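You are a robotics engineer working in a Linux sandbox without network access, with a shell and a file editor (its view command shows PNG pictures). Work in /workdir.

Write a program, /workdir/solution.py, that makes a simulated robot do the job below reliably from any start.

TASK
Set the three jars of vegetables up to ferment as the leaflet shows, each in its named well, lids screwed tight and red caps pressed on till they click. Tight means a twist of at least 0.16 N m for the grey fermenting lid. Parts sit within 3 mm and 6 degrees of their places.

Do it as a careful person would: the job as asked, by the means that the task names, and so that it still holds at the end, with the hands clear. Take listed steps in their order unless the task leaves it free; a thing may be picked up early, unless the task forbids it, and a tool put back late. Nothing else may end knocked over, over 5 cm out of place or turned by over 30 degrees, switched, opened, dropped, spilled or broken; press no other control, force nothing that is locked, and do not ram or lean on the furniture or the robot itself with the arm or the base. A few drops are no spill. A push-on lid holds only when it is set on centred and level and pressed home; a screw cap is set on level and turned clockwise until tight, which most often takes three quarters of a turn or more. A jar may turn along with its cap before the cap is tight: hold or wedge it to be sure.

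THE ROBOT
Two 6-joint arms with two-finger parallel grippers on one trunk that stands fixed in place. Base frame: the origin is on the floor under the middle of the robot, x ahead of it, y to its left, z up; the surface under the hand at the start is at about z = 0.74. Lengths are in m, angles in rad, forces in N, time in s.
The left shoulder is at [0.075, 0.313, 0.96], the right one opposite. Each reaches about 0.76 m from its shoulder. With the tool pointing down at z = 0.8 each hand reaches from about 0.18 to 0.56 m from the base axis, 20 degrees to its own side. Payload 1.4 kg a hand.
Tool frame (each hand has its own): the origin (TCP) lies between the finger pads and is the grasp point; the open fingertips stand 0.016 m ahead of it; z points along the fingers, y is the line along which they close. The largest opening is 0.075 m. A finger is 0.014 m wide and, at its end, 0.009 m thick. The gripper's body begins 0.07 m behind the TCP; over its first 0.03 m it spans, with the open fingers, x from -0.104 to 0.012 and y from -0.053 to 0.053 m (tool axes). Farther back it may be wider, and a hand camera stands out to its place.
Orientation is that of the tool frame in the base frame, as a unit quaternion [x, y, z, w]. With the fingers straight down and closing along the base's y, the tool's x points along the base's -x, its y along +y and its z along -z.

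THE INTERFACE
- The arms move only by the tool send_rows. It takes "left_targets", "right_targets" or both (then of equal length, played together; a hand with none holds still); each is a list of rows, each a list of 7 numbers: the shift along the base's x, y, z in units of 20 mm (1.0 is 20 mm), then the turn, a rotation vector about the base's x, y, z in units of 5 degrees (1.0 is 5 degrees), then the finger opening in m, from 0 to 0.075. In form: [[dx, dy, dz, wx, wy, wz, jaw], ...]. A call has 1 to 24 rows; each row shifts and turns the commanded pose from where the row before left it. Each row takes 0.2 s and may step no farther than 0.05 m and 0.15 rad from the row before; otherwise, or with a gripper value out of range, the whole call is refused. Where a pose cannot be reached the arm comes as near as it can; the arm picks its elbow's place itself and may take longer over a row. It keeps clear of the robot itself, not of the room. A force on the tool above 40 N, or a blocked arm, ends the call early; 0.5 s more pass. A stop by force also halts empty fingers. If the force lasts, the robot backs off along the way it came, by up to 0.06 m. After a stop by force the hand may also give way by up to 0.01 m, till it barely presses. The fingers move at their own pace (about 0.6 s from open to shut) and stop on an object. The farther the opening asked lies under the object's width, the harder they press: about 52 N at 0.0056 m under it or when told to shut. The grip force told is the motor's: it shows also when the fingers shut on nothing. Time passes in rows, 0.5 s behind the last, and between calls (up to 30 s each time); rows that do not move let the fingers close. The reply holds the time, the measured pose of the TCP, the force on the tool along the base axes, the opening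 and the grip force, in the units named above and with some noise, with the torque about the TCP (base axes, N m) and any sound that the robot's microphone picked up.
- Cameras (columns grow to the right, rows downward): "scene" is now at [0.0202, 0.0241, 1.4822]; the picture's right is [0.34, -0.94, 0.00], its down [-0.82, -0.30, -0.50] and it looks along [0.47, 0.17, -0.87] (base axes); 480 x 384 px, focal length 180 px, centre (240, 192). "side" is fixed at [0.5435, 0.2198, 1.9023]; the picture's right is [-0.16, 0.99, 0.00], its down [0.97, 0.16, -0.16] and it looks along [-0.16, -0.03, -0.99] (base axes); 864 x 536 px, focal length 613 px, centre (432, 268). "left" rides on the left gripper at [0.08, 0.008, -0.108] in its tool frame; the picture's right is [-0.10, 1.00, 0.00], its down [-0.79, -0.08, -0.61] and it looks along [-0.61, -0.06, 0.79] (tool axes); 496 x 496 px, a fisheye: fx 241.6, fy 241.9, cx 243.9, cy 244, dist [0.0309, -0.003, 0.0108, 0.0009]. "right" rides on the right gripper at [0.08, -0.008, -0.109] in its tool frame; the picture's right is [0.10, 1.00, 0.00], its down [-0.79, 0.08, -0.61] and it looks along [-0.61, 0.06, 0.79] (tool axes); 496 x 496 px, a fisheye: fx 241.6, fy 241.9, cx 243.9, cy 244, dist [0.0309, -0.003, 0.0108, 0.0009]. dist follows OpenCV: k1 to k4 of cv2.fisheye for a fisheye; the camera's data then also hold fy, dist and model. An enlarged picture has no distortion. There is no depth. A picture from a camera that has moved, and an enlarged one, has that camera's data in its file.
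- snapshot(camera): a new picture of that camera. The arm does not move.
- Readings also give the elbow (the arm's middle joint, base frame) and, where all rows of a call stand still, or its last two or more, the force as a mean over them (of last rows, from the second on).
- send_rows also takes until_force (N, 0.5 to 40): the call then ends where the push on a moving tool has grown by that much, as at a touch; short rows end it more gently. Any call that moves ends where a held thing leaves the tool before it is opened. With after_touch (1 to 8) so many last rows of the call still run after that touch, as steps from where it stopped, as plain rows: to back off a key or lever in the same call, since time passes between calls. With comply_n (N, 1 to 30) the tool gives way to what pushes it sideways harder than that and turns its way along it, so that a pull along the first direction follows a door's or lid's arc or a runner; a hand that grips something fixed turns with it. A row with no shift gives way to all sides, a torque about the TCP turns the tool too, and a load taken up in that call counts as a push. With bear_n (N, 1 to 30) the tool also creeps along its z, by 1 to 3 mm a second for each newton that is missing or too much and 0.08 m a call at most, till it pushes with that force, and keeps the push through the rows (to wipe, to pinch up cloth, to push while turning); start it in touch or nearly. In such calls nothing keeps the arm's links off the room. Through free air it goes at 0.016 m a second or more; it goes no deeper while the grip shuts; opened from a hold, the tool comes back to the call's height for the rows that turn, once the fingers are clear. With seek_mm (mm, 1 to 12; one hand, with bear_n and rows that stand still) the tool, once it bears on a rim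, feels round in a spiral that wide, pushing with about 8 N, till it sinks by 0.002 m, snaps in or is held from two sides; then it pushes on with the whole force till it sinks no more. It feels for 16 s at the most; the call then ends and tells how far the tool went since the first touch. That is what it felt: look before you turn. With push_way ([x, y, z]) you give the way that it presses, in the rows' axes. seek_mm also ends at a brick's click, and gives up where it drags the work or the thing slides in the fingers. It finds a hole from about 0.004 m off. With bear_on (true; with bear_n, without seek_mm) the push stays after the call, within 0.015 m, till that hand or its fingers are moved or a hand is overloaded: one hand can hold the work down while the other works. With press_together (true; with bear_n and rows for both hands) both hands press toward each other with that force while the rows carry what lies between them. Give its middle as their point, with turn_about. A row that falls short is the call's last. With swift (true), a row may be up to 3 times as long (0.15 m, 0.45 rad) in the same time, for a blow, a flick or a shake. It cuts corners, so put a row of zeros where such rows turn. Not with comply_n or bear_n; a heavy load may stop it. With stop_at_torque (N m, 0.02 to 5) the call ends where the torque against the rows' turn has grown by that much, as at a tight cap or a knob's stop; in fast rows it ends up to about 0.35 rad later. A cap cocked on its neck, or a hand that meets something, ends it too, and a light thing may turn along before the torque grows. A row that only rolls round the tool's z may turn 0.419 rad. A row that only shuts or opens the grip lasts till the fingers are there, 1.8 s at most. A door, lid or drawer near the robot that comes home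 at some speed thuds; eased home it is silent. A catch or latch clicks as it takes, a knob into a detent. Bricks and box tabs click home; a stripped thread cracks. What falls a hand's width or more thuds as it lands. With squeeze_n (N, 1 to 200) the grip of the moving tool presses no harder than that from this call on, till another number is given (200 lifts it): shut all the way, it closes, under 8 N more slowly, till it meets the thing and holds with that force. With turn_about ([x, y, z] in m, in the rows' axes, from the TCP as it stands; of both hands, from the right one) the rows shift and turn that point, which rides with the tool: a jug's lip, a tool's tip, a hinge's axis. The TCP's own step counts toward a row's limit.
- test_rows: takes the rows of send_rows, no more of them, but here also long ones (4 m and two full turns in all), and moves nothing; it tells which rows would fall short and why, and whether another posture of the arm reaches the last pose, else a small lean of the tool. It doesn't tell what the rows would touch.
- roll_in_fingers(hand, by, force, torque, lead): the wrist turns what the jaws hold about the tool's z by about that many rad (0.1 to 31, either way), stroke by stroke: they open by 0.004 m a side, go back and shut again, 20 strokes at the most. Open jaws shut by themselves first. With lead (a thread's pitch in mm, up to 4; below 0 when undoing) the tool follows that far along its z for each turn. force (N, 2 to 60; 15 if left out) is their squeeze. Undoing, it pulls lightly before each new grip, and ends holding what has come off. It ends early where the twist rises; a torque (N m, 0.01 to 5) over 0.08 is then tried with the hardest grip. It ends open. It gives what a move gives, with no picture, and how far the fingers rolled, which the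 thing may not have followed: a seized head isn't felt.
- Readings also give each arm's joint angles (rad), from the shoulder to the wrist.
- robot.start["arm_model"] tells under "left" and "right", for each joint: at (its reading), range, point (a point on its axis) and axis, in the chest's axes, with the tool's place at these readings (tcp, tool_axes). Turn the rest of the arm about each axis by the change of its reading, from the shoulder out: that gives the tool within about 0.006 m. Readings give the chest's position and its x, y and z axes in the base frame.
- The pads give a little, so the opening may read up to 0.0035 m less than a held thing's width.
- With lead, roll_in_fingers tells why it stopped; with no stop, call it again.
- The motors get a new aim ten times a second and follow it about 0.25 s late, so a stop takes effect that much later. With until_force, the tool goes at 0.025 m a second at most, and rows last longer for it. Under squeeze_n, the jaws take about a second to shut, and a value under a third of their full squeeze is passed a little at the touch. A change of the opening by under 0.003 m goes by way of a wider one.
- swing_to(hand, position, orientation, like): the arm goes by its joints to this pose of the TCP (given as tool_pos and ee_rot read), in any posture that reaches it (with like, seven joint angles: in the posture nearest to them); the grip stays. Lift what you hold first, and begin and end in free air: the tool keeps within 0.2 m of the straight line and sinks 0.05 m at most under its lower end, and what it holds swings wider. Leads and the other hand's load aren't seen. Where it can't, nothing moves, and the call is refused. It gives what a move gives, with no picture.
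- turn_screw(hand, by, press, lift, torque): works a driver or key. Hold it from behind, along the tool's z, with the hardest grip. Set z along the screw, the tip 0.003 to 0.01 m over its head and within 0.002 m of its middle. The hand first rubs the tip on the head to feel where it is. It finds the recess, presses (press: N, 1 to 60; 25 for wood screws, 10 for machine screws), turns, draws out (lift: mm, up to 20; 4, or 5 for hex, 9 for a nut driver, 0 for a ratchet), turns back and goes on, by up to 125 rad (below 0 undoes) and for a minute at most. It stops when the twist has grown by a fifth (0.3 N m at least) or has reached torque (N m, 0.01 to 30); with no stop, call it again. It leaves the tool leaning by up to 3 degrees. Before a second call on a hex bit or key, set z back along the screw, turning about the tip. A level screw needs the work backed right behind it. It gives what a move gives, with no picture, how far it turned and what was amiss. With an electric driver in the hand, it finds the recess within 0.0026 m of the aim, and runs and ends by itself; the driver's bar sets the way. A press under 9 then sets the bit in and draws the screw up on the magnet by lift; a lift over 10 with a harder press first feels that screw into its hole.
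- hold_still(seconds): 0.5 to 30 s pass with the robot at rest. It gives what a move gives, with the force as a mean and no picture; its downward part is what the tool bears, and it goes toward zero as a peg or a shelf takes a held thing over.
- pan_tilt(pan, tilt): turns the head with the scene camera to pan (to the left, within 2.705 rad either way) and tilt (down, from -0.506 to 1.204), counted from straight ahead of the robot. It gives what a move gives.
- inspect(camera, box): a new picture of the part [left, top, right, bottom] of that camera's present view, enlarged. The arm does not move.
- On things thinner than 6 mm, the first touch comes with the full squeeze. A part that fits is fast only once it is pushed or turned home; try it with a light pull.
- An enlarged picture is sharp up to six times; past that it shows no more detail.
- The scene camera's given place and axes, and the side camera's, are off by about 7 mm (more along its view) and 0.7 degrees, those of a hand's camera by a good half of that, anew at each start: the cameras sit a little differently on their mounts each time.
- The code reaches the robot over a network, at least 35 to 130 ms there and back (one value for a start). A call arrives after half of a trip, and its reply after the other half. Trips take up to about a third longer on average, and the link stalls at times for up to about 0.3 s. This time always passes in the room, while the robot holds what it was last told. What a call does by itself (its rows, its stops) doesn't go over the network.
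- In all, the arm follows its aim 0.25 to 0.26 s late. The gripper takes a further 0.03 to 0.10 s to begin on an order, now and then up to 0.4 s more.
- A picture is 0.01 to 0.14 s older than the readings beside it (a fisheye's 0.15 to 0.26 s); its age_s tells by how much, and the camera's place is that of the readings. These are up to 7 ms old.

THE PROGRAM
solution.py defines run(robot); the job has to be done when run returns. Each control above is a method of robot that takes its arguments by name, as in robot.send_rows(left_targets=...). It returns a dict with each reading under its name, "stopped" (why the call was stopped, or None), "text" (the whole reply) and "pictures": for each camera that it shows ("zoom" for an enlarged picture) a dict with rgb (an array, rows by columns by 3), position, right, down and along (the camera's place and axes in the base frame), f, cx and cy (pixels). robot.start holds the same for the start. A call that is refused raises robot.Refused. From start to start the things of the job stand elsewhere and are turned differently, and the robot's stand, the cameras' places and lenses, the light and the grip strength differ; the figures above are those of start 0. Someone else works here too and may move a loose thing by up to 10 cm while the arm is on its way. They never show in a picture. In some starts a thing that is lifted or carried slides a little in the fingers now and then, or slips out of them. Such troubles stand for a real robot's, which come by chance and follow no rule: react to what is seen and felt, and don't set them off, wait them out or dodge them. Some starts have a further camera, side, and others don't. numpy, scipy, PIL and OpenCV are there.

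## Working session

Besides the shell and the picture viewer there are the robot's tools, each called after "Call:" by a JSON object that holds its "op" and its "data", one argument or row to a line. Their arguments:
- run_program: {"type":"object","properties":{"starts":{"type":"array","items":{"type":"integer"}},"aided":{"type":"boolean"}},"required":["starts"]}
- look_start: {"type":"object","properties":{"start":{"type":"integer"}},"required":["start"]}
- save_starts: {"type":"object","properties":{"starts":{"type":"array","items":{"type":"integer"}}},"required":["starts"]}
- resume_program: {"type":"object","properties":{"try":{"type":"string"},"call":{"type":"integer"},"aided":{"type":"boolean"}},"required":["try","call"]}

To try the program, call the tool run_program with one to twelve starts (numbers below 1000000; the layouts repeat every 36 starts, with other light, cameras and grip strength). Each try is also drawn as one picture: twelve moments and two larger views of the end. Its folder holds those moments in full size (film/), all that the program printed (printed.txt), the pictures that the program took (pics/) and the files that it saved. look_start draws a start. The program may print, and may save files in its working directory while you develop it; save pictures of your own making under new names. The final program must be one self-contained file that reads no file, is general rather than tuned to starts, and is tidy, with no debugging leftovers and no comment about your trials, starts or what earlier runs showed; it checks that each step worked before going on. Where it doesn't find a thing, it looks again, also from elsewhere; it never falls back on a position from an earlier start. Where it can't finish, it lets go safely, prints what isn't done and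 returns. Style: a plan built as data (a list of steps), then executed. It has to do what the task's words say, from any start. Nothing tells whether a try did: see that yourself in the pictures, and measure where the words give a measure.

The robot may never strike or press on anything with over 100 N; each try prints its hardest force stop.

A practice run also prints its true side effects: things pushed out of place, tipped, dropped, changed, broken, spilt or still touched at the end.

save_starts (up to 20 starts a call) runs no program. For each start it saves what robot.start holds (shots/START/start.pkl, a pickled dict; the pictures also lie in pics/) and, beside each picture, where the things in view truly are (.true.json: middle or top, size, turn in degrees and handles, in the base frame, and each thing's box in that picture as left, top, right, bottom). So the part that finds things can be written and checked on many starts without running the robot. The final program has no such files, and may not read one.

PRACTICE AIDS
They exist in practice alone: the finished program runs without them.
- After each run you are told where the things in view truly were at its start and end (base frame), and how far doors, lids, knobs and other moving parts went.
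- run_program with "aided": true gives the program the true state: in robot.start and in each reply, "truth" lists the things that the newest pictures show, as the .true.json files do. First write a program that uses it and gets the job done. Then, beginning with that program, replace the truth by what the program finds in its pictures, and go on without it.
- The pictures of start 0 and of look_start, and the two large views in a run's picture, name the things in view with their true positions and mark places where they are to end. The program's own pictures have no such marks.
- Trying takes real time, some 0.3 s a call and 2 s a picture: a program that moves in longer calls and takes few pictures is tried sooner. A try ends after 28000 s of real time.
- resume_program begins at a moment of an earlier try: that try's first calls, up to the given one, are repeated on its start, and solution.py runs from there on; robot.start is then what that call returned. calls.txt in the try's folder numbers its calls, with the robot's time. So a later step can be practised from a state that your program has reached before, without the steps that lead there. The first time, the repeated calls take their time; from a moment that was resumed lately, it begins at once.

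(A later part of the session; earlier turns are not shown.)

```bash
cd /workdir/dev; ls -la src; wc -l src/*.py harness.py build.py; cat build.py; cat ed.py
```

```text
total 132
drwxr-xr-x 2 agent agent  4096 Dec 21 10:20 .
drwxr-xr-x 4 agent agent  4096 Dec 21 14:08 ..
-rw-r--r-- 1 agent agent  6277 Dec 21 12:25 00_geometry.py
-rw-r--r-- 1 agent agent  9573 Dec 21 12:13 10_shapes.py
-rw-r--r-- 1 agent agent  8568 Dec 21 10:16 20_view.py
-rw-r--r-- 1 agent agent  6873 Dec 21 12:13 30_belief.py
-rw-r--r-- 1 agent agent 25826 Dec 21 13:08 40_sight.py
-rw-r--r-- 1 agent agent  8419 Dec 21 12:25 50_arm.py
-rw-r--r-- 1 agent agent 17980 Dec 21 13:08 60_planner.py
-rw-r--r-- 1 agent agent 22856 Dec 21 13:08 70_job.py
   162 src/00_geometry.py
   189 src/10_shapes.py
   154 src/20_view.py
   171 src/30_belief.py
   462 src/40_sight.py
   159 src/50_arm.py
   301 src/60_planner.py
   498 src/70_job.py
   150 harness.py
     5 build.py
  2251 total
import glob,sys
s=''.join(open(f).read().rstrip('\n')+'\n\n\n' for f in sorted(glob.glob('/workdir/dev/src/*.py'))).rstrip('\n')+'\n'
if len(sys.argv)>1 and sys.argv[1]!='final':
    s+=open('/workdir/dev/harness.py').read()+''.join(open(f).read() for f in sys.argv[2:])
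open('/workdir/solution.py','w').write(s);compile(s,'solution.py','exec');print(len(s.split('\n')),'lines')
import glob
def sub(f,a,b,n=1):
    f=glob.glob('/workdir/dev/src/'+f+'*')[0];s=open(f).read();assert s.count(a)>=1,('missing',f,a);assert n==0 or s.count(a)==n,('count',s.count(a),a);open(f,'w').write(s.replace(a,b))
def cut(f,a,b,new):
    """replace from the start of a up to the start of b"""
    f=glob.glob('/workdir/dev/src/'+f+'*')[0];s=open(f).read();assert s.count(a)==1,('count',s.count(a),a);i=s.index(a);j=s.index(b,i+1) if b else len(s);open(f,'w').write(s[:i]+new+s[j:])
```

```bash
cd /workdir/dev; cat src/00_geometry.py src/10_shapes.py
```

```text
"""Sets three jars of vegetables up to ferment: jars, weights, lids, airlocks, floats, caps.

Things are found by fitting their outlines to the pictures. One Kalman filter holds their poses
together with the errors of the arms and of the cameras' mounts, so that each look serves both.
The job itself is the list of steps from make_plan(), which run() carries out.
"""
import copy
import itertools
from dataclasses import dataclass, replace

import cv2
import numpy as np
from numpy.linalg import norm
from scipy.spatial.transform import Rotation

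MM = 1e-3
DEG = np.pi / 180
TABLE_Z = 0.74
UP = np.array([0.0, 0.0, 1.0])


class Trouble(Exception):
    """A step did not go as it should; the text says what was seen or felt."""


class Moved(Trouble):
    """Something is not where it was, but its new place is known."""


class Hindered(Trouble):
    """The arm could not do as it should, and had better try another way."""


# ---------------------------------------------------------------------------- geometry

def unit(v):
    return v / (norm(v, axis=-1, keepdims=True) + 1e-12)


def pose(place=(0.0, 0.0, 0.0), axes=np.eye(3)):
    """Homogeneous transform; both parts may have leading dimensions."""
    place, axes = np.asarray(place, float), np.asarray(axes, float)
    out = np.zeros(np.broadcast_shapes(place.shape[:-1], axes.shape[:-2]) + (4, 4))
    out[..., :3, :3], out[..., :3, 3], out[..., 3, 3] = axes, place, 1.0
    return out


def turn(rotvec):
    rotvec = np.asarray(rotvec, float)
    return Rotation.from_rotvec(rotvec.reshape(-1, 3)).as_matrix().reshape(rotvec.shape + (3,))


def rotvec_of(axes):
    return Rotation.from_matrix(axes).as_rotvec()


def nudge(twist):
    """Transform for a small shift and turn."""
    return pose(twist[..., :3], turn(twist[..., 3:]))


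def spin(angle):
    return pose(axes=turn(np.asarray(angle, float)[..., None] * UP))


def inverse(frame):
    axes = np.swapaxes(frame[..., :3, :3], -1, -2)
    return pose(-(axes @ frame[..., :3, 3:])[..., 0], axes)


def carry(frame, points):
    """Points (rows) given in a frame, expressed outside it."""
    if frame.ndim == 2:
        return points @ frame[:3, :3].T + frame[:3, 3]
    rows = frame[..., :3, :].reshape(-1, 4) @ np.c_[points, np.ones(len(points))].T
    return np.swapaxes(rows.reshape(frame.shape[:-2] + (3, len(points))), -1, -2)


def adjoint(frame):
    """Matrix that expresses a twist given in a frame outside it."""
    axes = frame[:3, :3]
    return np.block([[axes, np.cross(frame[:3, 3], axes.T).T], [np.zeros((3, 3)), axes]])


def lean(frame):
    """Angle between a frame's z and the vertical."""
    return np.arccos(np.clip(frame[..., 2, 2], -1, 1))


def raised(frame, height):
    return pose(np.asarray(height, float)[..., None] * UP) @ frame


def grid(*ranges):
    return np.stack(np.meshgrid(*ranges, indexing="ij"), -1).reshape(-1, len(ranges))


def span(half, step):
    count = int(np.ceil(half / step))
    return np.arange(-count, count + 1) * step


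def pointing(heading, tilt):
    """Tool axes with the fingers leaning by tilt from straight down toward heading."""
    lean_axes = turn(np.asarray(tilt, float)[..., None] * np.array([0.0, -1.0, 0.0]))
    return spin(heading)[..., :3, :3] @ lean_axes @ np.diag([-1.0, 1.0, -1.0])


# ---------------------------------------------------------------------------- kinematics

UPPER_ARM, FOREARM, FOREARM_BEND = 0.264, np.hypot(0.245, 0.06), np.arctan2(0.06, 0.245)
SHOULDER_OUT, WRIST_LINK = 0.02, 0.074
WRIST_IN_TOOL = np.array([-0.0439, 0.0, -0.1663])
ARM_FOOT = {"left": np.array([0.06, 0.3, 0.96]), "right": np.array([0.06, -0.3, 0.96])}
# Joints as used here: swing, shoulder, elbow, wrist pitch, wrist yaw, roll, alike for both arms.
JOINT_LOW = np.array([-2.5, -1.5, FOREARM_BEND + 0.2, -1.5, -1.35, -2.02])
JOINT_HIGH = np.array([2.5, 2.02, 2.9, 1.5, 1.35, 2.02])


def chain(side, joints):
    """A point on each joint's axis, those axes and the tool's pose."""
    swing, shoulder, elbow, bend, yaw, roll = np.moveaxis(joints[..., None], -2, 0)
    out = np.concatenate([np.cos(swing), np.sin(swing), 0 * swing], -1)
    across = np.cross(UP, out)
    fore, pitch = shoulder + elbow - FOREARM_BEND, shoulder + elbow + bend - np.pi / 2
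    link = np.cos(pitch) * out - np.sin(pitch) * UP
    back = -np.sin(pitch) * out - np.cos(pitch) * UP
    z = np.cos(yaw) * link + np.sin(yaw) * across
    x = np.cos(roll) * back + np.sin(roll) * np.cross(z, back)
    steps = [ARM_FOOT[side] + 0 * out, SHOULDER_OUT * out,
             UPPER_ARM * (np.sin(shoulder) * out + np.cos(shoulder) * UP),
             FOREARM * (np.sin(fore) * out + np.cos(fore) * UP), WRIST_LINK * link, 0 * out]
    points = np.cumsum(np.stack(steps, -2), -2)
    axes = np.stack([UP + 0 * out, across, across, across, -back, z], -2)
    tool = np.stack([x, np.cross(z, x), z], -1)
    return points, axes, pose(points[..., 5, :] - tool @ WRIST_IN_TOOL, tool)


def solve_joints(side, tool):
    """Joints for a tool pose; the elbow is straight where the pose is too far."""
    x, z = tool[..., :3, 0], tool[..., :3, 2]
    wrist = tool[..., :3, 3] + tool[..., :3, :3] @ WRIST_IN_TOOL - ARM_FOOT[side]
    swing = np.arctan2(wrist[..., 1], wrist[..., 0])
    out = np.stack([np.cos(swing), np.sin(swing), 0 * swing], -1)
    pitch = np.arctan2(-z[..., 2], (z * out).sum(-1))
    yaw = np.arcsin(np.clip((z * np.cross(UP, out)).sum(-1), -1, 1))
    ahead = (wrist * out).sum(-1) - SHOULDER_OUT - WRIST_LINK * np.cos(pitch)
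    above = wrist[..., 2] + WRIST_LINK * np.sin(pitch)
    fold = np.arccos(np.clip((ahead ** 2 + above ** 2 - UPPER_ARM ** 2 - FOREARM ** 2)
                             / (2 * UPPER_ARM * FOREARM), -1, 1))
    shoulder = np.arctan2(ahead, above) - np.arctan2(FOREARM * np.sin(fold), UPPER_ARM + FOREARM * np.cos(fold))
    elbow = fold + FOREARM_BEND
    back = -np.sin(pitch)[..., None] * out - np.cos(pitch)[..., None] * UP
    roll = np.arctan2((x * np.cross(z, back)).sum(-1), (x * back).sum(-1))
    return np.stack([swing, shoulder, elbow, pitch - shoulder - elbow + np.pi / 2, yaw, roll], -1)


def joint_room(joints):
    """Angle left to the nearest joint limit; negative beyond it."""
    return np.minimum(joints - JOINT_LOW, JOINT_HIGH - joints).min(-1)


# ---------------------------------------------------------------------------- shapes

@dataclass
class Lathe:
    """A surface of revolution: (radius, height) in mm from the bottom up."""
    profile: tuple
    solid: bool = True
    rings: tuple = ()     # corners whose whole circle shows
    hidden: tuple = ()    # corners whose circle does not show


@dataclass
class Shape:
    height: float
    lathes: tuple = ()
    prism: tuple = ()     # length along y and the cross-section's corners (x, z), in mm
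    bodies: tuple = ()    # cylinders (radius, bottom, top) in mm that fill the thing out
    dye: tuple = ()       # points in mm that show its colour


def ring(radius, height, count=12):
    return tuple((radius * np.cos(a), radius * np.sin(a), height) for a in np.arange(count) * 2 * np.pi / count)


def block(length, width, height):
    return length, ((-width / 2, 0), (width / 2, 0), (width / 2, height), (-width / 2, height))


SHAPES = {
    "jar": Shape(0.105, (Lathe(((25.4, 2.8), (25.4, 72)), rings=(1,)), Lathe(((25.1, 104.9),), False, (0,)),
                         Lathe(((22.45, 104.9),), False, (0,))), bodies=((29, 0, 105),), dye=ring(17, 66)),
    "weight": Shape(0.0293, (Lathe(((20.55, 0.3), (20.55, 8.7), (19.4, 11.3))),
                             Lathe(((6.85, 11.3), (6.85, 27.7), (4.9, 29.3)), hidden=(0,))),
                    bodies=((20.6, 0, 11), (7, 11, 29.3)), dye=ring(15, 6)),
    "lid": Shape(0.0278, (Lathe(((29.7, 0), (29.7, 15.2))), Lathe(((11, 15.5), (11, 26.7), (10.1, 27.8))),
                          Lathe(((6.2, 27.8),), False, (0,))), bodies=((30, 0, 15.5), (11, 15.5, 28)), dye=ring(25, 8)),
    "airlock": Shape(0.068, (Lathe(((16.9, 18.5), (16.9, 68)), False, (1,)), Lathe(((15, 68),), False, (0,)),
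                             Lathe(((3.95, 19.3), (3.95, 50.5), (2.6, 51.8)), hidden=(0,))),
                     bodies=((4, 0, 18), (17, 18, 68))),
    "float": Shape(0.03, (Lathe(((10.45, 0), (10.45, 29), (9.3, 29.9))),), bodies=((10.5, 0, 30),), dye=ring(6, 18)),
    "cap": Shape(0.012, (Lathe(((20.4, 0), (20.4, 11.4), (19.3, 12))),), bodies=((20.5, 0, 12),), dye=ring(14, 7)),
    "well": Shape(0.0177, (Lathe(((30.2, 17.7),), False, (0,)),)),
    "stand": Shape(0.028, prism=block(300, 92, 27.7),
                   dye=tuple(itertools.product((-34, 34), (-138, -50, 50, 138), (27.7,)))),
    "rack": Shape(0.017, prism=block(200, 50, 17), dye=tuple(itertools.product((-15, 15), (-88, -30, 30, 88), (17,)))),
    "leaflet": Shape(0.265, prism=(420, ((0, 0), (120, 0), (144, 265))),
                     dye=tuple((144 * up, y, 265 * up) for up in (0.05, 0.3, 0.58, 0.85) for y in (-195, -75, 75, 195))),
}
WELL_FLOOR, WELL_PITCH = 0.010, 0.1
VEGETABLES = ("kraut", "beet", "carrot")
# Colours against the table's: log red/green, log blue/green and log brightness.
COLOURS = {
    "kraut": (0.05, -0.6, 0.12), "beet": (0.68, 0.08, -0.9), "carrot": (0.66, -0.76, -0.25),
    "weight": (0.34, -0.3, -0.44), "lid": (0.07, -0.04, -0.62), "float": (0.28, -1.16, 0.15),
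    "cap": (1.16, -0.2, -0.8), "stand": (0.43, -0.51, -0.12), "rack": (0.14, -0.2, 0.36), "leaflet": (0.15, -0.2, 0.25),
}


def lathe_outline(lathe, eye, step):
    """Points and tangents of a lathe's outline as seen from eye."""
    profile = np.array(lathe.profile, float) * MM
    facing, away = np.arctan2(eye[1], eye[0]), max(np.hypot(eye[0], eye[1]), 1e-6)
    rises = np.diff(profile, axis=0)
    grazing = np.arccos(np.clip((profile[:-1, 0] + rises[:, 0] * (eye[2] - profile[:-1, 1]) / rises[:, 1]) / away, -1, 1))
    seen = [np.pi * (eye[2] < profile[0, 1]), *grazing, np.pi * (eye[2] > profile[-1, 1])]
    for corner, (radius, height) in enumerate(profile):
        low, high = sorted(seen[corner:corner + 2])
        low *= corner not in lathe.rings
        count = int((high - low) * radius / min(step, radius / 4) + 0.5) * (corner not in lathe.hidden)
        arc = low + (high - low) * (np.arange(count) + 0.5) / max(count, 1)
        arc = facing + np.r_[arc, -arc]
        yield np.c_[radius * np.cos(arc), radius * np.sin(arc), height + 0 * arc, -np.sin(arc), np.cos(arc), 0 * arc]
    for start, rise, angle in zip(profile, rises, grazing):
        count = int(norm(rise) / step) * (0 < angle < np.pi)
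        line = start + rise * (np.arange(count)[:, None] + 0.5) / max(count, 1)
        for way in (facing - angle, facing + angle):
            plane = np.array([[np.cos(way), np.sin(way), 0], [0, 0, 1]])
            yield np.c_[line @ plane, np.tile(unit(rise) @ plane, (count, 1))]


def line_outline(start, end, step):
    count = max(int(norm(end - start) / step), 1)
    points = start + (end - start) * (np.arange(count)[:, None] + 0.5) / count
    return np.c_[points, np.tile(unit(end - start), (count, 1))]


def prism_faces(prism):
    """Outward normals and offsets of a prism's faces: the long ones, then the two ends."""
    section = np.insert(np.array(prism[1], float) * MM, 1, 0, axis=1)
    normals = unit(np.cross([0, 1, 0], np.roll(section, -1, 0) - section))
    offsets = np.r_[(normals * section).sum(1), [prism[0] * MM / 2] * 2]
    return section, np.r_[normals, [[0, -1, 0], [0, 1, 0]]], offsets


def prism_outline(prism, eye, step):
    section, normals, offsets = prism_faces(prism)
    shows = normals @ eye > offsets
    ends = normals[-2:] * offsets[-1]
    for face, (corner, following) in enumerate(zip(section, np.roll(section, -1, 0))):
        if shows[face] or shows[(face - 1) % len(section)]:
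            yield line_outline(corner + ends[0], corner + ends[1], step)
        for end, end_shows in zip(ends, shows[-2:]):
            if shows[face] or end_shows:
                yield line_outline(corner + end, following + end, step)


def behind_cylinder(points, eye, radius, bottom, top):
    ray = eye - points
    a = (ray[:, :2] ** 2).sum(1) + 1e-12
    b = (points[:, :2] * ray[:, :2]).sum(1)
    square = b * b - a * ((points[:, :2] ** 2).sum(1) - radius ** 2)
    root = np.sqrt(np.maximum(square, 0))
    cuts = (np.array([[bottom], [top]]) - points[:, 2]) / (ray[:, 2] + 1e-12)
    enter = np.maximum(np.maximum((-b - root) / a, cuts.min(0)), 0)
    return (square > 0) & (enter < np.minimum(np.minimum((root - b) / a, cuts.max(0)), 1))


def behind_prism(points, eye, prism):
    _, normals, offsets = prism_faces(prism)
    rate = (eye - points) @ normals.T + 1e-12
    cuts = (offsets - points @ normals.T) / rate
    return np.where(rate < 0, cuts, 0).max(1).clip(0) < np.where(rate > 0, cuts, 1).min(1).clip(None, 1)


def outline(shape, eye, step):
    """Rows of point and tangent on all edges that a shape shows to eye, in its own frame."""
    if shape.prism:
        return np.concatenate(list(prism_outline(shape.prism, eye, 3 * step)))
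    parts = []
    for lathe in shape.lathes:
        rows = np.concatenate(list(lathe_outline(lathe, eye, step)))
        for other in shape.lathes:
            if other.solid and other is not lathe:
                (radius, bottom), top = other.profile[0], other.profile[-1][1]
                rows = rows[~behind_cylinder(rows[:, :3], eye, (radius - 0.3) * MM, (bottom + 0.3) * MM, (top - 0.3) * MM)]
        parts.append(rows)
    return np.concatenate(parts)


def hidden_by(shape, points, eye):
    """Which points a shape hides from eye, all in its frame."""
    points = points + 1.5 * MM * unit(eye - points)
    if shape.prism:
        return behind_prism(points, eye, shape.prism)
    hidden = np.zeros(len(points), bool)
    for lathe in shape.lathes:
        if lathe.solid:
            (radius, bottom), top = lathe.profile[0], lathe.profile[-1][1]
            hidden |= behind_cylinder(points, eye, (radius + 0.7) * MM, bottom * MM, (top + 0.7) * MM)
    return hidden


def hull_of(shape):
    """Corners of a hull round a shape."""
    if shape.prism:
        return np.array([(x, y, z) for x, z in shape.prism[1] for y in (-shape.prism[0] / 2, shape.prism[0] / 2)]) * MM
    return np.array([point for radius, *heights in shape.bodies for z in heights for point in ring(radius, z)]).reshape(-1, 3) * MM


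def shape_distance(shape, points):
    """Signed distance from points in a shape's frame to it."""
    if shape.prism:
        _, normals, offsets = prism_faces(shape.prism)
        over = points @ normals.T - offsets
        return np.where(over.max(-1) > 0, norm(over.clip(0), axis=-1), over.max(-1))
    radial, height = np.hypot(points[..., 0], points[..., 1]), points[..., 2]
    nearest = np.full(radial.shape, np.inf)
    for radius, bottom, top in np.array(shape.bodies).reshape(-1, 3) * MM:
        out, over = radial - radius, np.maximum(bottom - height, height - top)
        nearest = np.minimum(nearest, np.hypot(out.clip(0), over.clip(0)) + np.maximum(out, over).clip(None, 0))
    return nearest


# The gripper in its tool frame, in mm; a finger's y counts from its inner face.
FINGER_EDGES = (((6, 0, 16), (-6, 0, 16), (-30, 0.8, -10.4)), ((6, 3, 16), (6, 7.65, -10.6), (6, 12.8, -23)))
FINGER_HULL = ((7, -1, 17), (-7, -1, 17), (7, 4.5, 17), (-32, -1, -10), (-106, -1, -48), (8, -1, -60),
               (7, 11, -10), (8, 33, -42), (8, 33, -60))
PALM_HULL = tuple(itertools.product((-105, 14), (-62, 62), (-50, -125)))


def on_finger(corners, opening, way):
    return (np.array(corners) * MM + [0, opening / 2, 0]) * [1, way, 1]


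def finger_outline(opening):
    lines = [on_finger(edge, opening, way) for edge in FINGER_EDGES for way in (-1, 1)]
    return np.concatenate([line_outline(start, end, 0.7 * MM)[1:-1] for line in lines for start, end in zip(line, line[1:])])
```

```bash
cd /workdir/dev; cat src/20_view.py src/30_belief.py
```

```text
# ---------------------------------------------------------------------------- pictures

def sample(image, pixels):
    """An image's values at pixels (..., 2), which may lie between and outside its own."""
    flat = pixels.reshape(-1, 2).astype(np.float32)
    padded = np.pad(flat, ((0, -len(flat) % 1024 + 1024 * (len(flat) == 0)), (0, 0))).reshape(-1, 1024, 2)
    values = cv2.remap(image, padded, None, cv2.INTER_LINEAR, borderMode=cv2.BORDER_REPLICATE)
    return values.reshape((-1,) + image.shape[2:])[:len(flat)].reshape(pixels.shape[:-1] + image.shape[2:])


class View:
    """One picture with its lens; points are given in the camera's frame."""

    def __init__(self, picture):
        self.focal = np.array([picture["f"], picture.get("fy", picture["f"])], float)
        self.centre = np.array([picture["cx"], picture["cy"]], float) - 0.5
        self.fisheye = picture["dist"] if picture.get("model") == "fisheye" else None
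        axes = np.array([picture["right"], picture["down"], picture["along"]], float).T
        self.told = pose(picture["position"], turn(rotvec_of(axes)))
        self.image = cv2.GaussianBlur(np.asarray(picture["rgb"], np.float32), (0, 0), 0.7)
        self.size = np.array(self.image.shape[1::-1])
        self.open = np.zeros(self.image.shape[:2], np.uint8)
        self.open[4:-4, 4:-4] = 255
        if self.fisheye is not None:
            self.open &= cv2.circle(0 * self.open, tuple(int(c) for c in self.centre), int(1.08 * self.focal[0]), 255, -1)
        light = np.log(self.image + 6)
        self.tone = np.dstack([light[..., 0] - light[..., 1], light[..., 2] - light[..., 1], light[..., 1]])
        across, down = (cv2.Sobel(self.image, -1, *way) / 8 for way in ((1, 0), (0, 1)))
        xx, xy, yy = (across * across).sum(2), (across * down).sum(2), (down * down).sum(2)
        self.grain = max(float(np.percentile(np.sqrt(xx + yy), 25)), 0.5)
        self.lines = np.dstack([xx - yy, 2 * xy]) / (xx + yy + (3 * self.grain) ** 2)[..., None]
        self.blurred = {}

    def project(self, points):
        x, y, z = points[..., 0], points[..., 1], points[..., 2]
        if self.fisheye is None:
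            scale = 1 / np.maximum(z, 1e-3)
        else:
            radius = np.sqrt(x * x + y * y) + 1e-12
            angle = np.arctan2(radius, z)
            scale = angle * np.polyval([*self.fisheye[::-1], 1], angle * angle) / radius
        return np.stack([x * scale * self.focal[0] + self.centre[0], y * scale * self.focal[1] + self.centre[1]], -1)

    def rays(self, pixels):
        """Lines of sight of a picture without distortion."""
        flat = (pixels - self.centre) / self.focal
        return np.concatenate([flat, np.ones(flat.shape[:-1] + (1,))], -1)

    def shows(self, points):
        return (sample(self.open, self.project(points)) > 250) & (points[..., 2] > 0.02)

    def silhouette(self, corners):
        """Mask of what the hull of these corners takes up in the picture."""
        pairs = np.array(list(itertools.combinations(corners, 2)))
        points = np.linspace(pairs[:, 0], pairs[:, 1], 2 if self.fisheye is None else 7).reshape(-1, 3)
        pixels = self.project(points[points[:, 2] > 0.01]).clip(-3000, 3000).round().astype(np.int32)
        mask = np.zeros_like(self.open)
        return cv2.fillConvexPoly(mask, cv2.convexHull(pixels), 1) > 0 if len(pixels) else mask > 0

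    def only(self, mask):
        """A copy that has no lines outside the mask."""
        rest = copy.copy(self)
        rest.lines, rest.blurred = self.lines * cv2.erode(mask.astype(np.uint8), np.ones((5, 5)))[..., None], {}
        return rest

    def trace(self, frames, rows):
        """Where outline rows fall for these poses in the camera's frame: points, pixels, normals."""
        points = carry(frames, rows[:, :3])
        pixels = self.project(points)
        x, y = np.moveaxis(self.project(carry(frames, rows[:, :3] + 1e-4 * rows[:, 3:])) - pixels, -1, 0)
        length = np.sqrt(x * x + y * y) + 1e-12
        return points, pixels, np.stack([-y / length, x / length], -1)

    def flow(self, frame, points):
        """How the pixels of a frame's points move with a twist of that frame: (n, 2, 6)."""
        seen = carry(frame, points)
        pixels = self.project(seen)
        shift = np.stack([self.project(seen + 1e-6 * axis) - pixels for axis in frame[:3, :3].T], -1) / 1e-6
        return np.concatenate([shift, np.cross(points[:, None], shift)], -1)

    def support(self, pixels, normals, blur):
        """How well lines of the picture run along these points, from -1 to 1."""
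        blur = round(float(blur), 1)
        if blur not in self.blurred:
            self.blurred[blur] = cv2.GaussianBlur(self.lines, (0, 0), blur)
        lines = sample(self.blurred[blur], pixels)
        x, y = normals[..., 0], normals[..., 1]
        return lines[..., 0] * (x * x - y * y) + lines[..., 1] * 2 * x * y

    def edges(self, pixels, normals, reach):
        """Offset along each normal to the likeliest edge near by, and the trust in it."""
        steps = span(1.5 * reach + 1.5, 0.5)
        aside = normals[:, None, None, ::-1] * [-1, 1] * np.array([-1, 0, 1])[:, None]
        probes = pixels[:, None, None] + steps[:, None, None] * normals[:, None, None] + aside
        strip = sample(self.image, probes)
        slope = norm((strip[:, 2:] - strip[:, :-2]).mean(2), axis=2)
        before, here, after, steps = slope[:, :-2], slope[:, 1:-1], slope[:, 2:], steps[2:-2]
        square = (here ** 2 - 0.7 * ((strip[:, 2:-2, 2] - strip[:, 2:-2, 0]) ** 2).sum(2)).clip(0)
        merit = square ** 0.25 * np.exp(-0.5 * (steps / reach) ** 2) * (here >= before) * (here > after)
        best = np.arange(len(pixels)), merit.argmax(1)
        between = (before - after)[best] / ((before - 2 * here + after)[best] - 1e-9)
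        strength = square[best] * (merit[best] > 0)
        return steps[best[1]] + 0.25 * between.clip(-1, 1), strength / (strength + (3 * self.grain) ** 2)


def fit_outline(view, frame, draw, twist, prior, reaches):
    """Twist of a frame that lays its outline on the picture's edges.

    draw(frame) gives the outline's rows. Returns the twist, what the picture alone tells of
    it (an information matrix and vector), the share of the outline that fits, and its points.
    """
    firmness = np.linalg.inv(prior + 1e-12 * np.eye(6))
    for reach in reaches:
        moved = frame @ nudge(twist)
        rows = draw(moved)
        if len(rows) < 10:
            return twist, np.zeros((6, 6)), np.zeros(6), 0.0, rows[:, :3]
        _, pixels, normals = view.trace(moved, rows)
        offsets, trust = view.edges(pixels, normals, reach)
        slopes = np.einsum("ni,nij->nj", normals, view.flow(moved, rows[:, :3]))
        offsets = offsets + slopes @ twist
        for _ in range(4):
            misses = offsets - slopes @ twist
            weights = trust / (1 + (misses / (0.5 * reach + 0.3)) ** 2) ** 2 / (0.5 * reach + 0.3) ** 2
            information, pull = slopes.T @ (weights[:, None] * slopes), slopes.T @ (weights * offsets)
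            twist = np.linalg.solve(information + firmness, pull)
    return twist, information, pull, float((trust * (abs(misses) < 1.1)).mean()), rows[:, :3]


def search_outline(view, frame, rows, prior):
    """The twist, among those that the prior allows, whose outline the picture supports best."""
    rows = rows[::max(len(rows) // 120, 1)]
    flow = view.flow(frame, rows[:, :3]).reshape(-1, 6)
    root = np.linalg.cholesky(prior + 1e-12 * np.eye(6))
    _, pixels_per_sigma, ways = np.linalg.svd(flow @ root / np.sqrt(len(rows)), full_matrices=False)
    _, pixels, normals = view.trace(frame, rows)
    best, halves = np.zeros(4), 3.5 * pixels_per_sigma[:4]
    ways = root @ ways[:4].T / pixels_per_sigma[:4]
    while halves.max() > 2.5:
        step = 1.5
        while np.prod(2 * np.ceil(halves / step) * (halves > step) + 1) > 5000:
            step *= 1.2
        tries = best + grid(*[span(half * (half > step), step) for half in halves])
        if halves.max() > 20:
            _, moved, turned = view.trace(frame @ nudge(tries @ ways.T), rows)
        else:
            _, pixels, turned = view.trace(frame @ nudge(ways @ best), rows)
            moved = pixels + ((tries - best) @ ways.T @ flow.T).reshape(len(tries), -1, 2)
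        score = view.support(moved, turned, 0.6 * step).mean(1)
        best = tries[(score * np.exp(-0.015 * ((tries / pixels_per_sigma[:4]) ** 2).sum(1))).argmax()]
        halves = np.minimum(halves, 1.5 * step)
    return ways @ best


# ---------------------------------------------------------------------------- what is known

class Belief:
    """One Gaussian over all small unknowns: errors of arms and cameras, places of things."""

    SIZE = 320

    def __init__(self):
        self.mean, self.cov, self.used = np.zeros(self.SIZE), np.zeros((self.SIZE, self.SIZE)), 0

    def add(self, spread):
        part = slice(self.used, self.used + len(spread))
        self.used = part.stop
        self.loosen(part, spread, keep=0.0)
        return part

    def loosen(self, part, spread, keep=1.0):
        """Keeps a share of what is known of a part, and adds this spread to it."""
        self.mean[part] *= keep
        self.cov[part] *= keep
        self.cov[:, part] *= keep
        self.cov[part, part] += np.diag(np.square(spread))

    def spread(self, slopes):
        return slopes @ self.cov @ slopes.T

    def absorb(self, slopes, information, pull):
        """Takes in a measurement of slopes @ error, given as an information matrix and vector."""
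        shared = self.cov @ slopes.T
        gain = shared @ np.linalg.inv(np.eye(len(pull)) + information @ slopes @ shared)
        self.mean += gain @ pull
        self.cov -= gain @ information @ shared.T
        self.cov = (self.cov + self.cov.T) / 2

    def join(self, located, part):
        """Appends a part's small shift and turn to a (pose, slopes) pair."""
        frame, slopes = located[0] @ nudge(self.mean[part]), located[1].copy()
        slopes[:, part] += adjoint(frame)
        return frame, slopes


def fixed(frame):
    return frame, np.zeros((6, Belief.SIZE))


def shifted(located, frame):
    return located[0] @ frame, located[1]


def relative(located, base):
    """Pose of one frame in another, and the slopes of its twist in its own axes."""
    return inverse(base[0]) @ located[0], adjoint(inverse(located[0])) @ (located[1] - base[1])


def spreads(across, up, tilt, twirl=0.0):
    """Spread of a pose, from mm and degrees."""
    return np.array([across * MM, across * MM, up * MM, tilt * DEG, tilt * DEG, twirl * DEG])


class Thing:
    """Something on the table, on another thing or in a hand."""

    def __init__(self, belief, kind, colour=None):
        self.belief, self.kind, self.colour, self.shape = belief, kind, colour or kind, SHAPES[kind]
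        self.part = belief.add(np.zeros(6))
        self.parent, self.pivot, self.rest = None, np.eye(4), np.eye(4)
        self.known, self.home, self.play = False, False, np.zeros(6)

    def put(self, parent, seat, spread, play, pivot=None):
        """Takes it to be at seat in the parent's frame, to within spread, or play if it is disturbed.

        Both are about pivot, in that frame's axes.
        """
        self.parent, self.known, self.home, self.play = parent, True, False, play
        self.pivot = pose(seat[:3, 3] if pivot is None else pivot)
        self.rest = inverse(self.pivot) @ seat
        self.belief.loosen(self.part, spread, keep=0.0)

    def locate(self):
        base = self.parent.locate() if self.parent else fixed(np.eye(4))
        return shifted(self.belief.join(shifted(base, self.pivot), self.part), self.rest)

    @property
    def frame(self):
        return self.locate()[0]

    @property
    def middle(self):
        return (self.frame @ [0, 0, self.shape.height / 2, 1])[:3]

    def is_known(self):
        return self.known and (not isinstance(self.parent, Thing) or self.parent.is_known())

    def in_hand(self):
        return isinstance(self.parent, ArmModel)

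    def is_loose(self):
        return self.known and self.parent is None and not self.shape.prism


class ArmModel:
    """Where a hand and its camera truly are, given the motors' readings."""

    WANDER = spreads(1.2, 1.2, 0.25, 0.25)
    USUAL_LEVERS = np.array([0.0, 0.42, 0.26, 0.03, 0.0, 0.0])

    def __init__(self, belief, side, start):
        self.belief, self.side = belief, side
        self.offsets = belief.add(np.full(6, 0.045))
        self.flex = belief.add([0.0, 0.04, 0.06, 0.06, 0.06, 0.0])
        self.foot = belief.add(spreads(8, 8, 0.6))
        self.wander = belief.add(self.WANDER)
        self.mount = belief.add(spreads(4, 9, 0.4, 0.4))
        self.camera_in_tool = inverse(self.read_tool(start)) @ View(start["pictures"][side]).told
        self.joints = solve_joints(side, self.read_tool(start))
        self.opening = start[side + "_grip_width"]

    def read_tool(self, reply):
        axes = Rotation.from_quat(reply[self.side + "_ee_rot"]).as_matrix()
        return pose(reply[self.side + "_tool_pos"], axes)

    def follow(self, told_tool):
        """Takes a new reading; what the model leaves out changes with the way gone."""
        joints = solve_joints(self.side, told_tool)
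        keep = np.exp(-norm(joints - self.joints))
        self.belief.loosen(self.wander, self.WANDER * np.sqrt(1 - keep ** 2), keep)
        self.joints = joints

    def levers(self, joints):
        """The lever of the hand's weight about each joint, less the usual one."""
        points, axes, tool = chain(self.side, joints)
        mass = (tool @ [-0.04, 0, -0.1, 1])[..., None, :3]
        return (axes * np.cross(UP, mass - points)).sum(-1) - self.USUAL_LEVERS

    def bent(self, joints):
        return self.belief.mean[self.offsets] + self.belief.mean[self.flex] * self.levers(joints)

    def foot_error(self):
        foot = pose(ARM_FOOT[self.side])
        return shifted(self.belief.join(fixed(foot), self.foot), inverse(foot))

    def links_at(self, joints):
        """True joint points and tool pose for these readings."""
        foot = self.foot_error()[0]
        points, _, tool = chain(self.side, joints + self.bent(joints))
        return carry(foot, points), foot @ tool @ nudge(self.belief.mean[self.wander])

    def joints_for(self, tool):
        """Readings at which the tool truly has this pose."""
        plain = inverse(self.foot_error()[0]) @ tool @ inverse(nudge(self.belief.mean[self.wander]))
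        true = solve_joints(self.side, plain)
        joints = true - self.bent(true - self.bent(true - self.belief.mean[self.offsets]))
        joints[..., 2] = np.where(true[..., 2] < FOREARM_BEND + 0.1, 0.0, joints[..., 2])
        return joints

    def locate(self, joints=None):
        joints = self.joints if joints is None else joints
        foot, slopes = self.foot_error()
        points, axes, tool = chain(self.side, joints + self.bent(joints))
        slopes[:, self.offsets] = adjoint(foot) @ np.c_[np.cross(points, axes), axes].T
        slopes[:, self.flex] = slopes[:, self.offsets] * self.levers(joints)
        return self.belief.join((foot @ tool, slopes), self.wander)

    def locate_camera(self):
        return self.belief.join(shifted(self.locate(), self.camera_in_tool), self.mount)

    @property
    def frame(self):
        return self.locate()[0]
```

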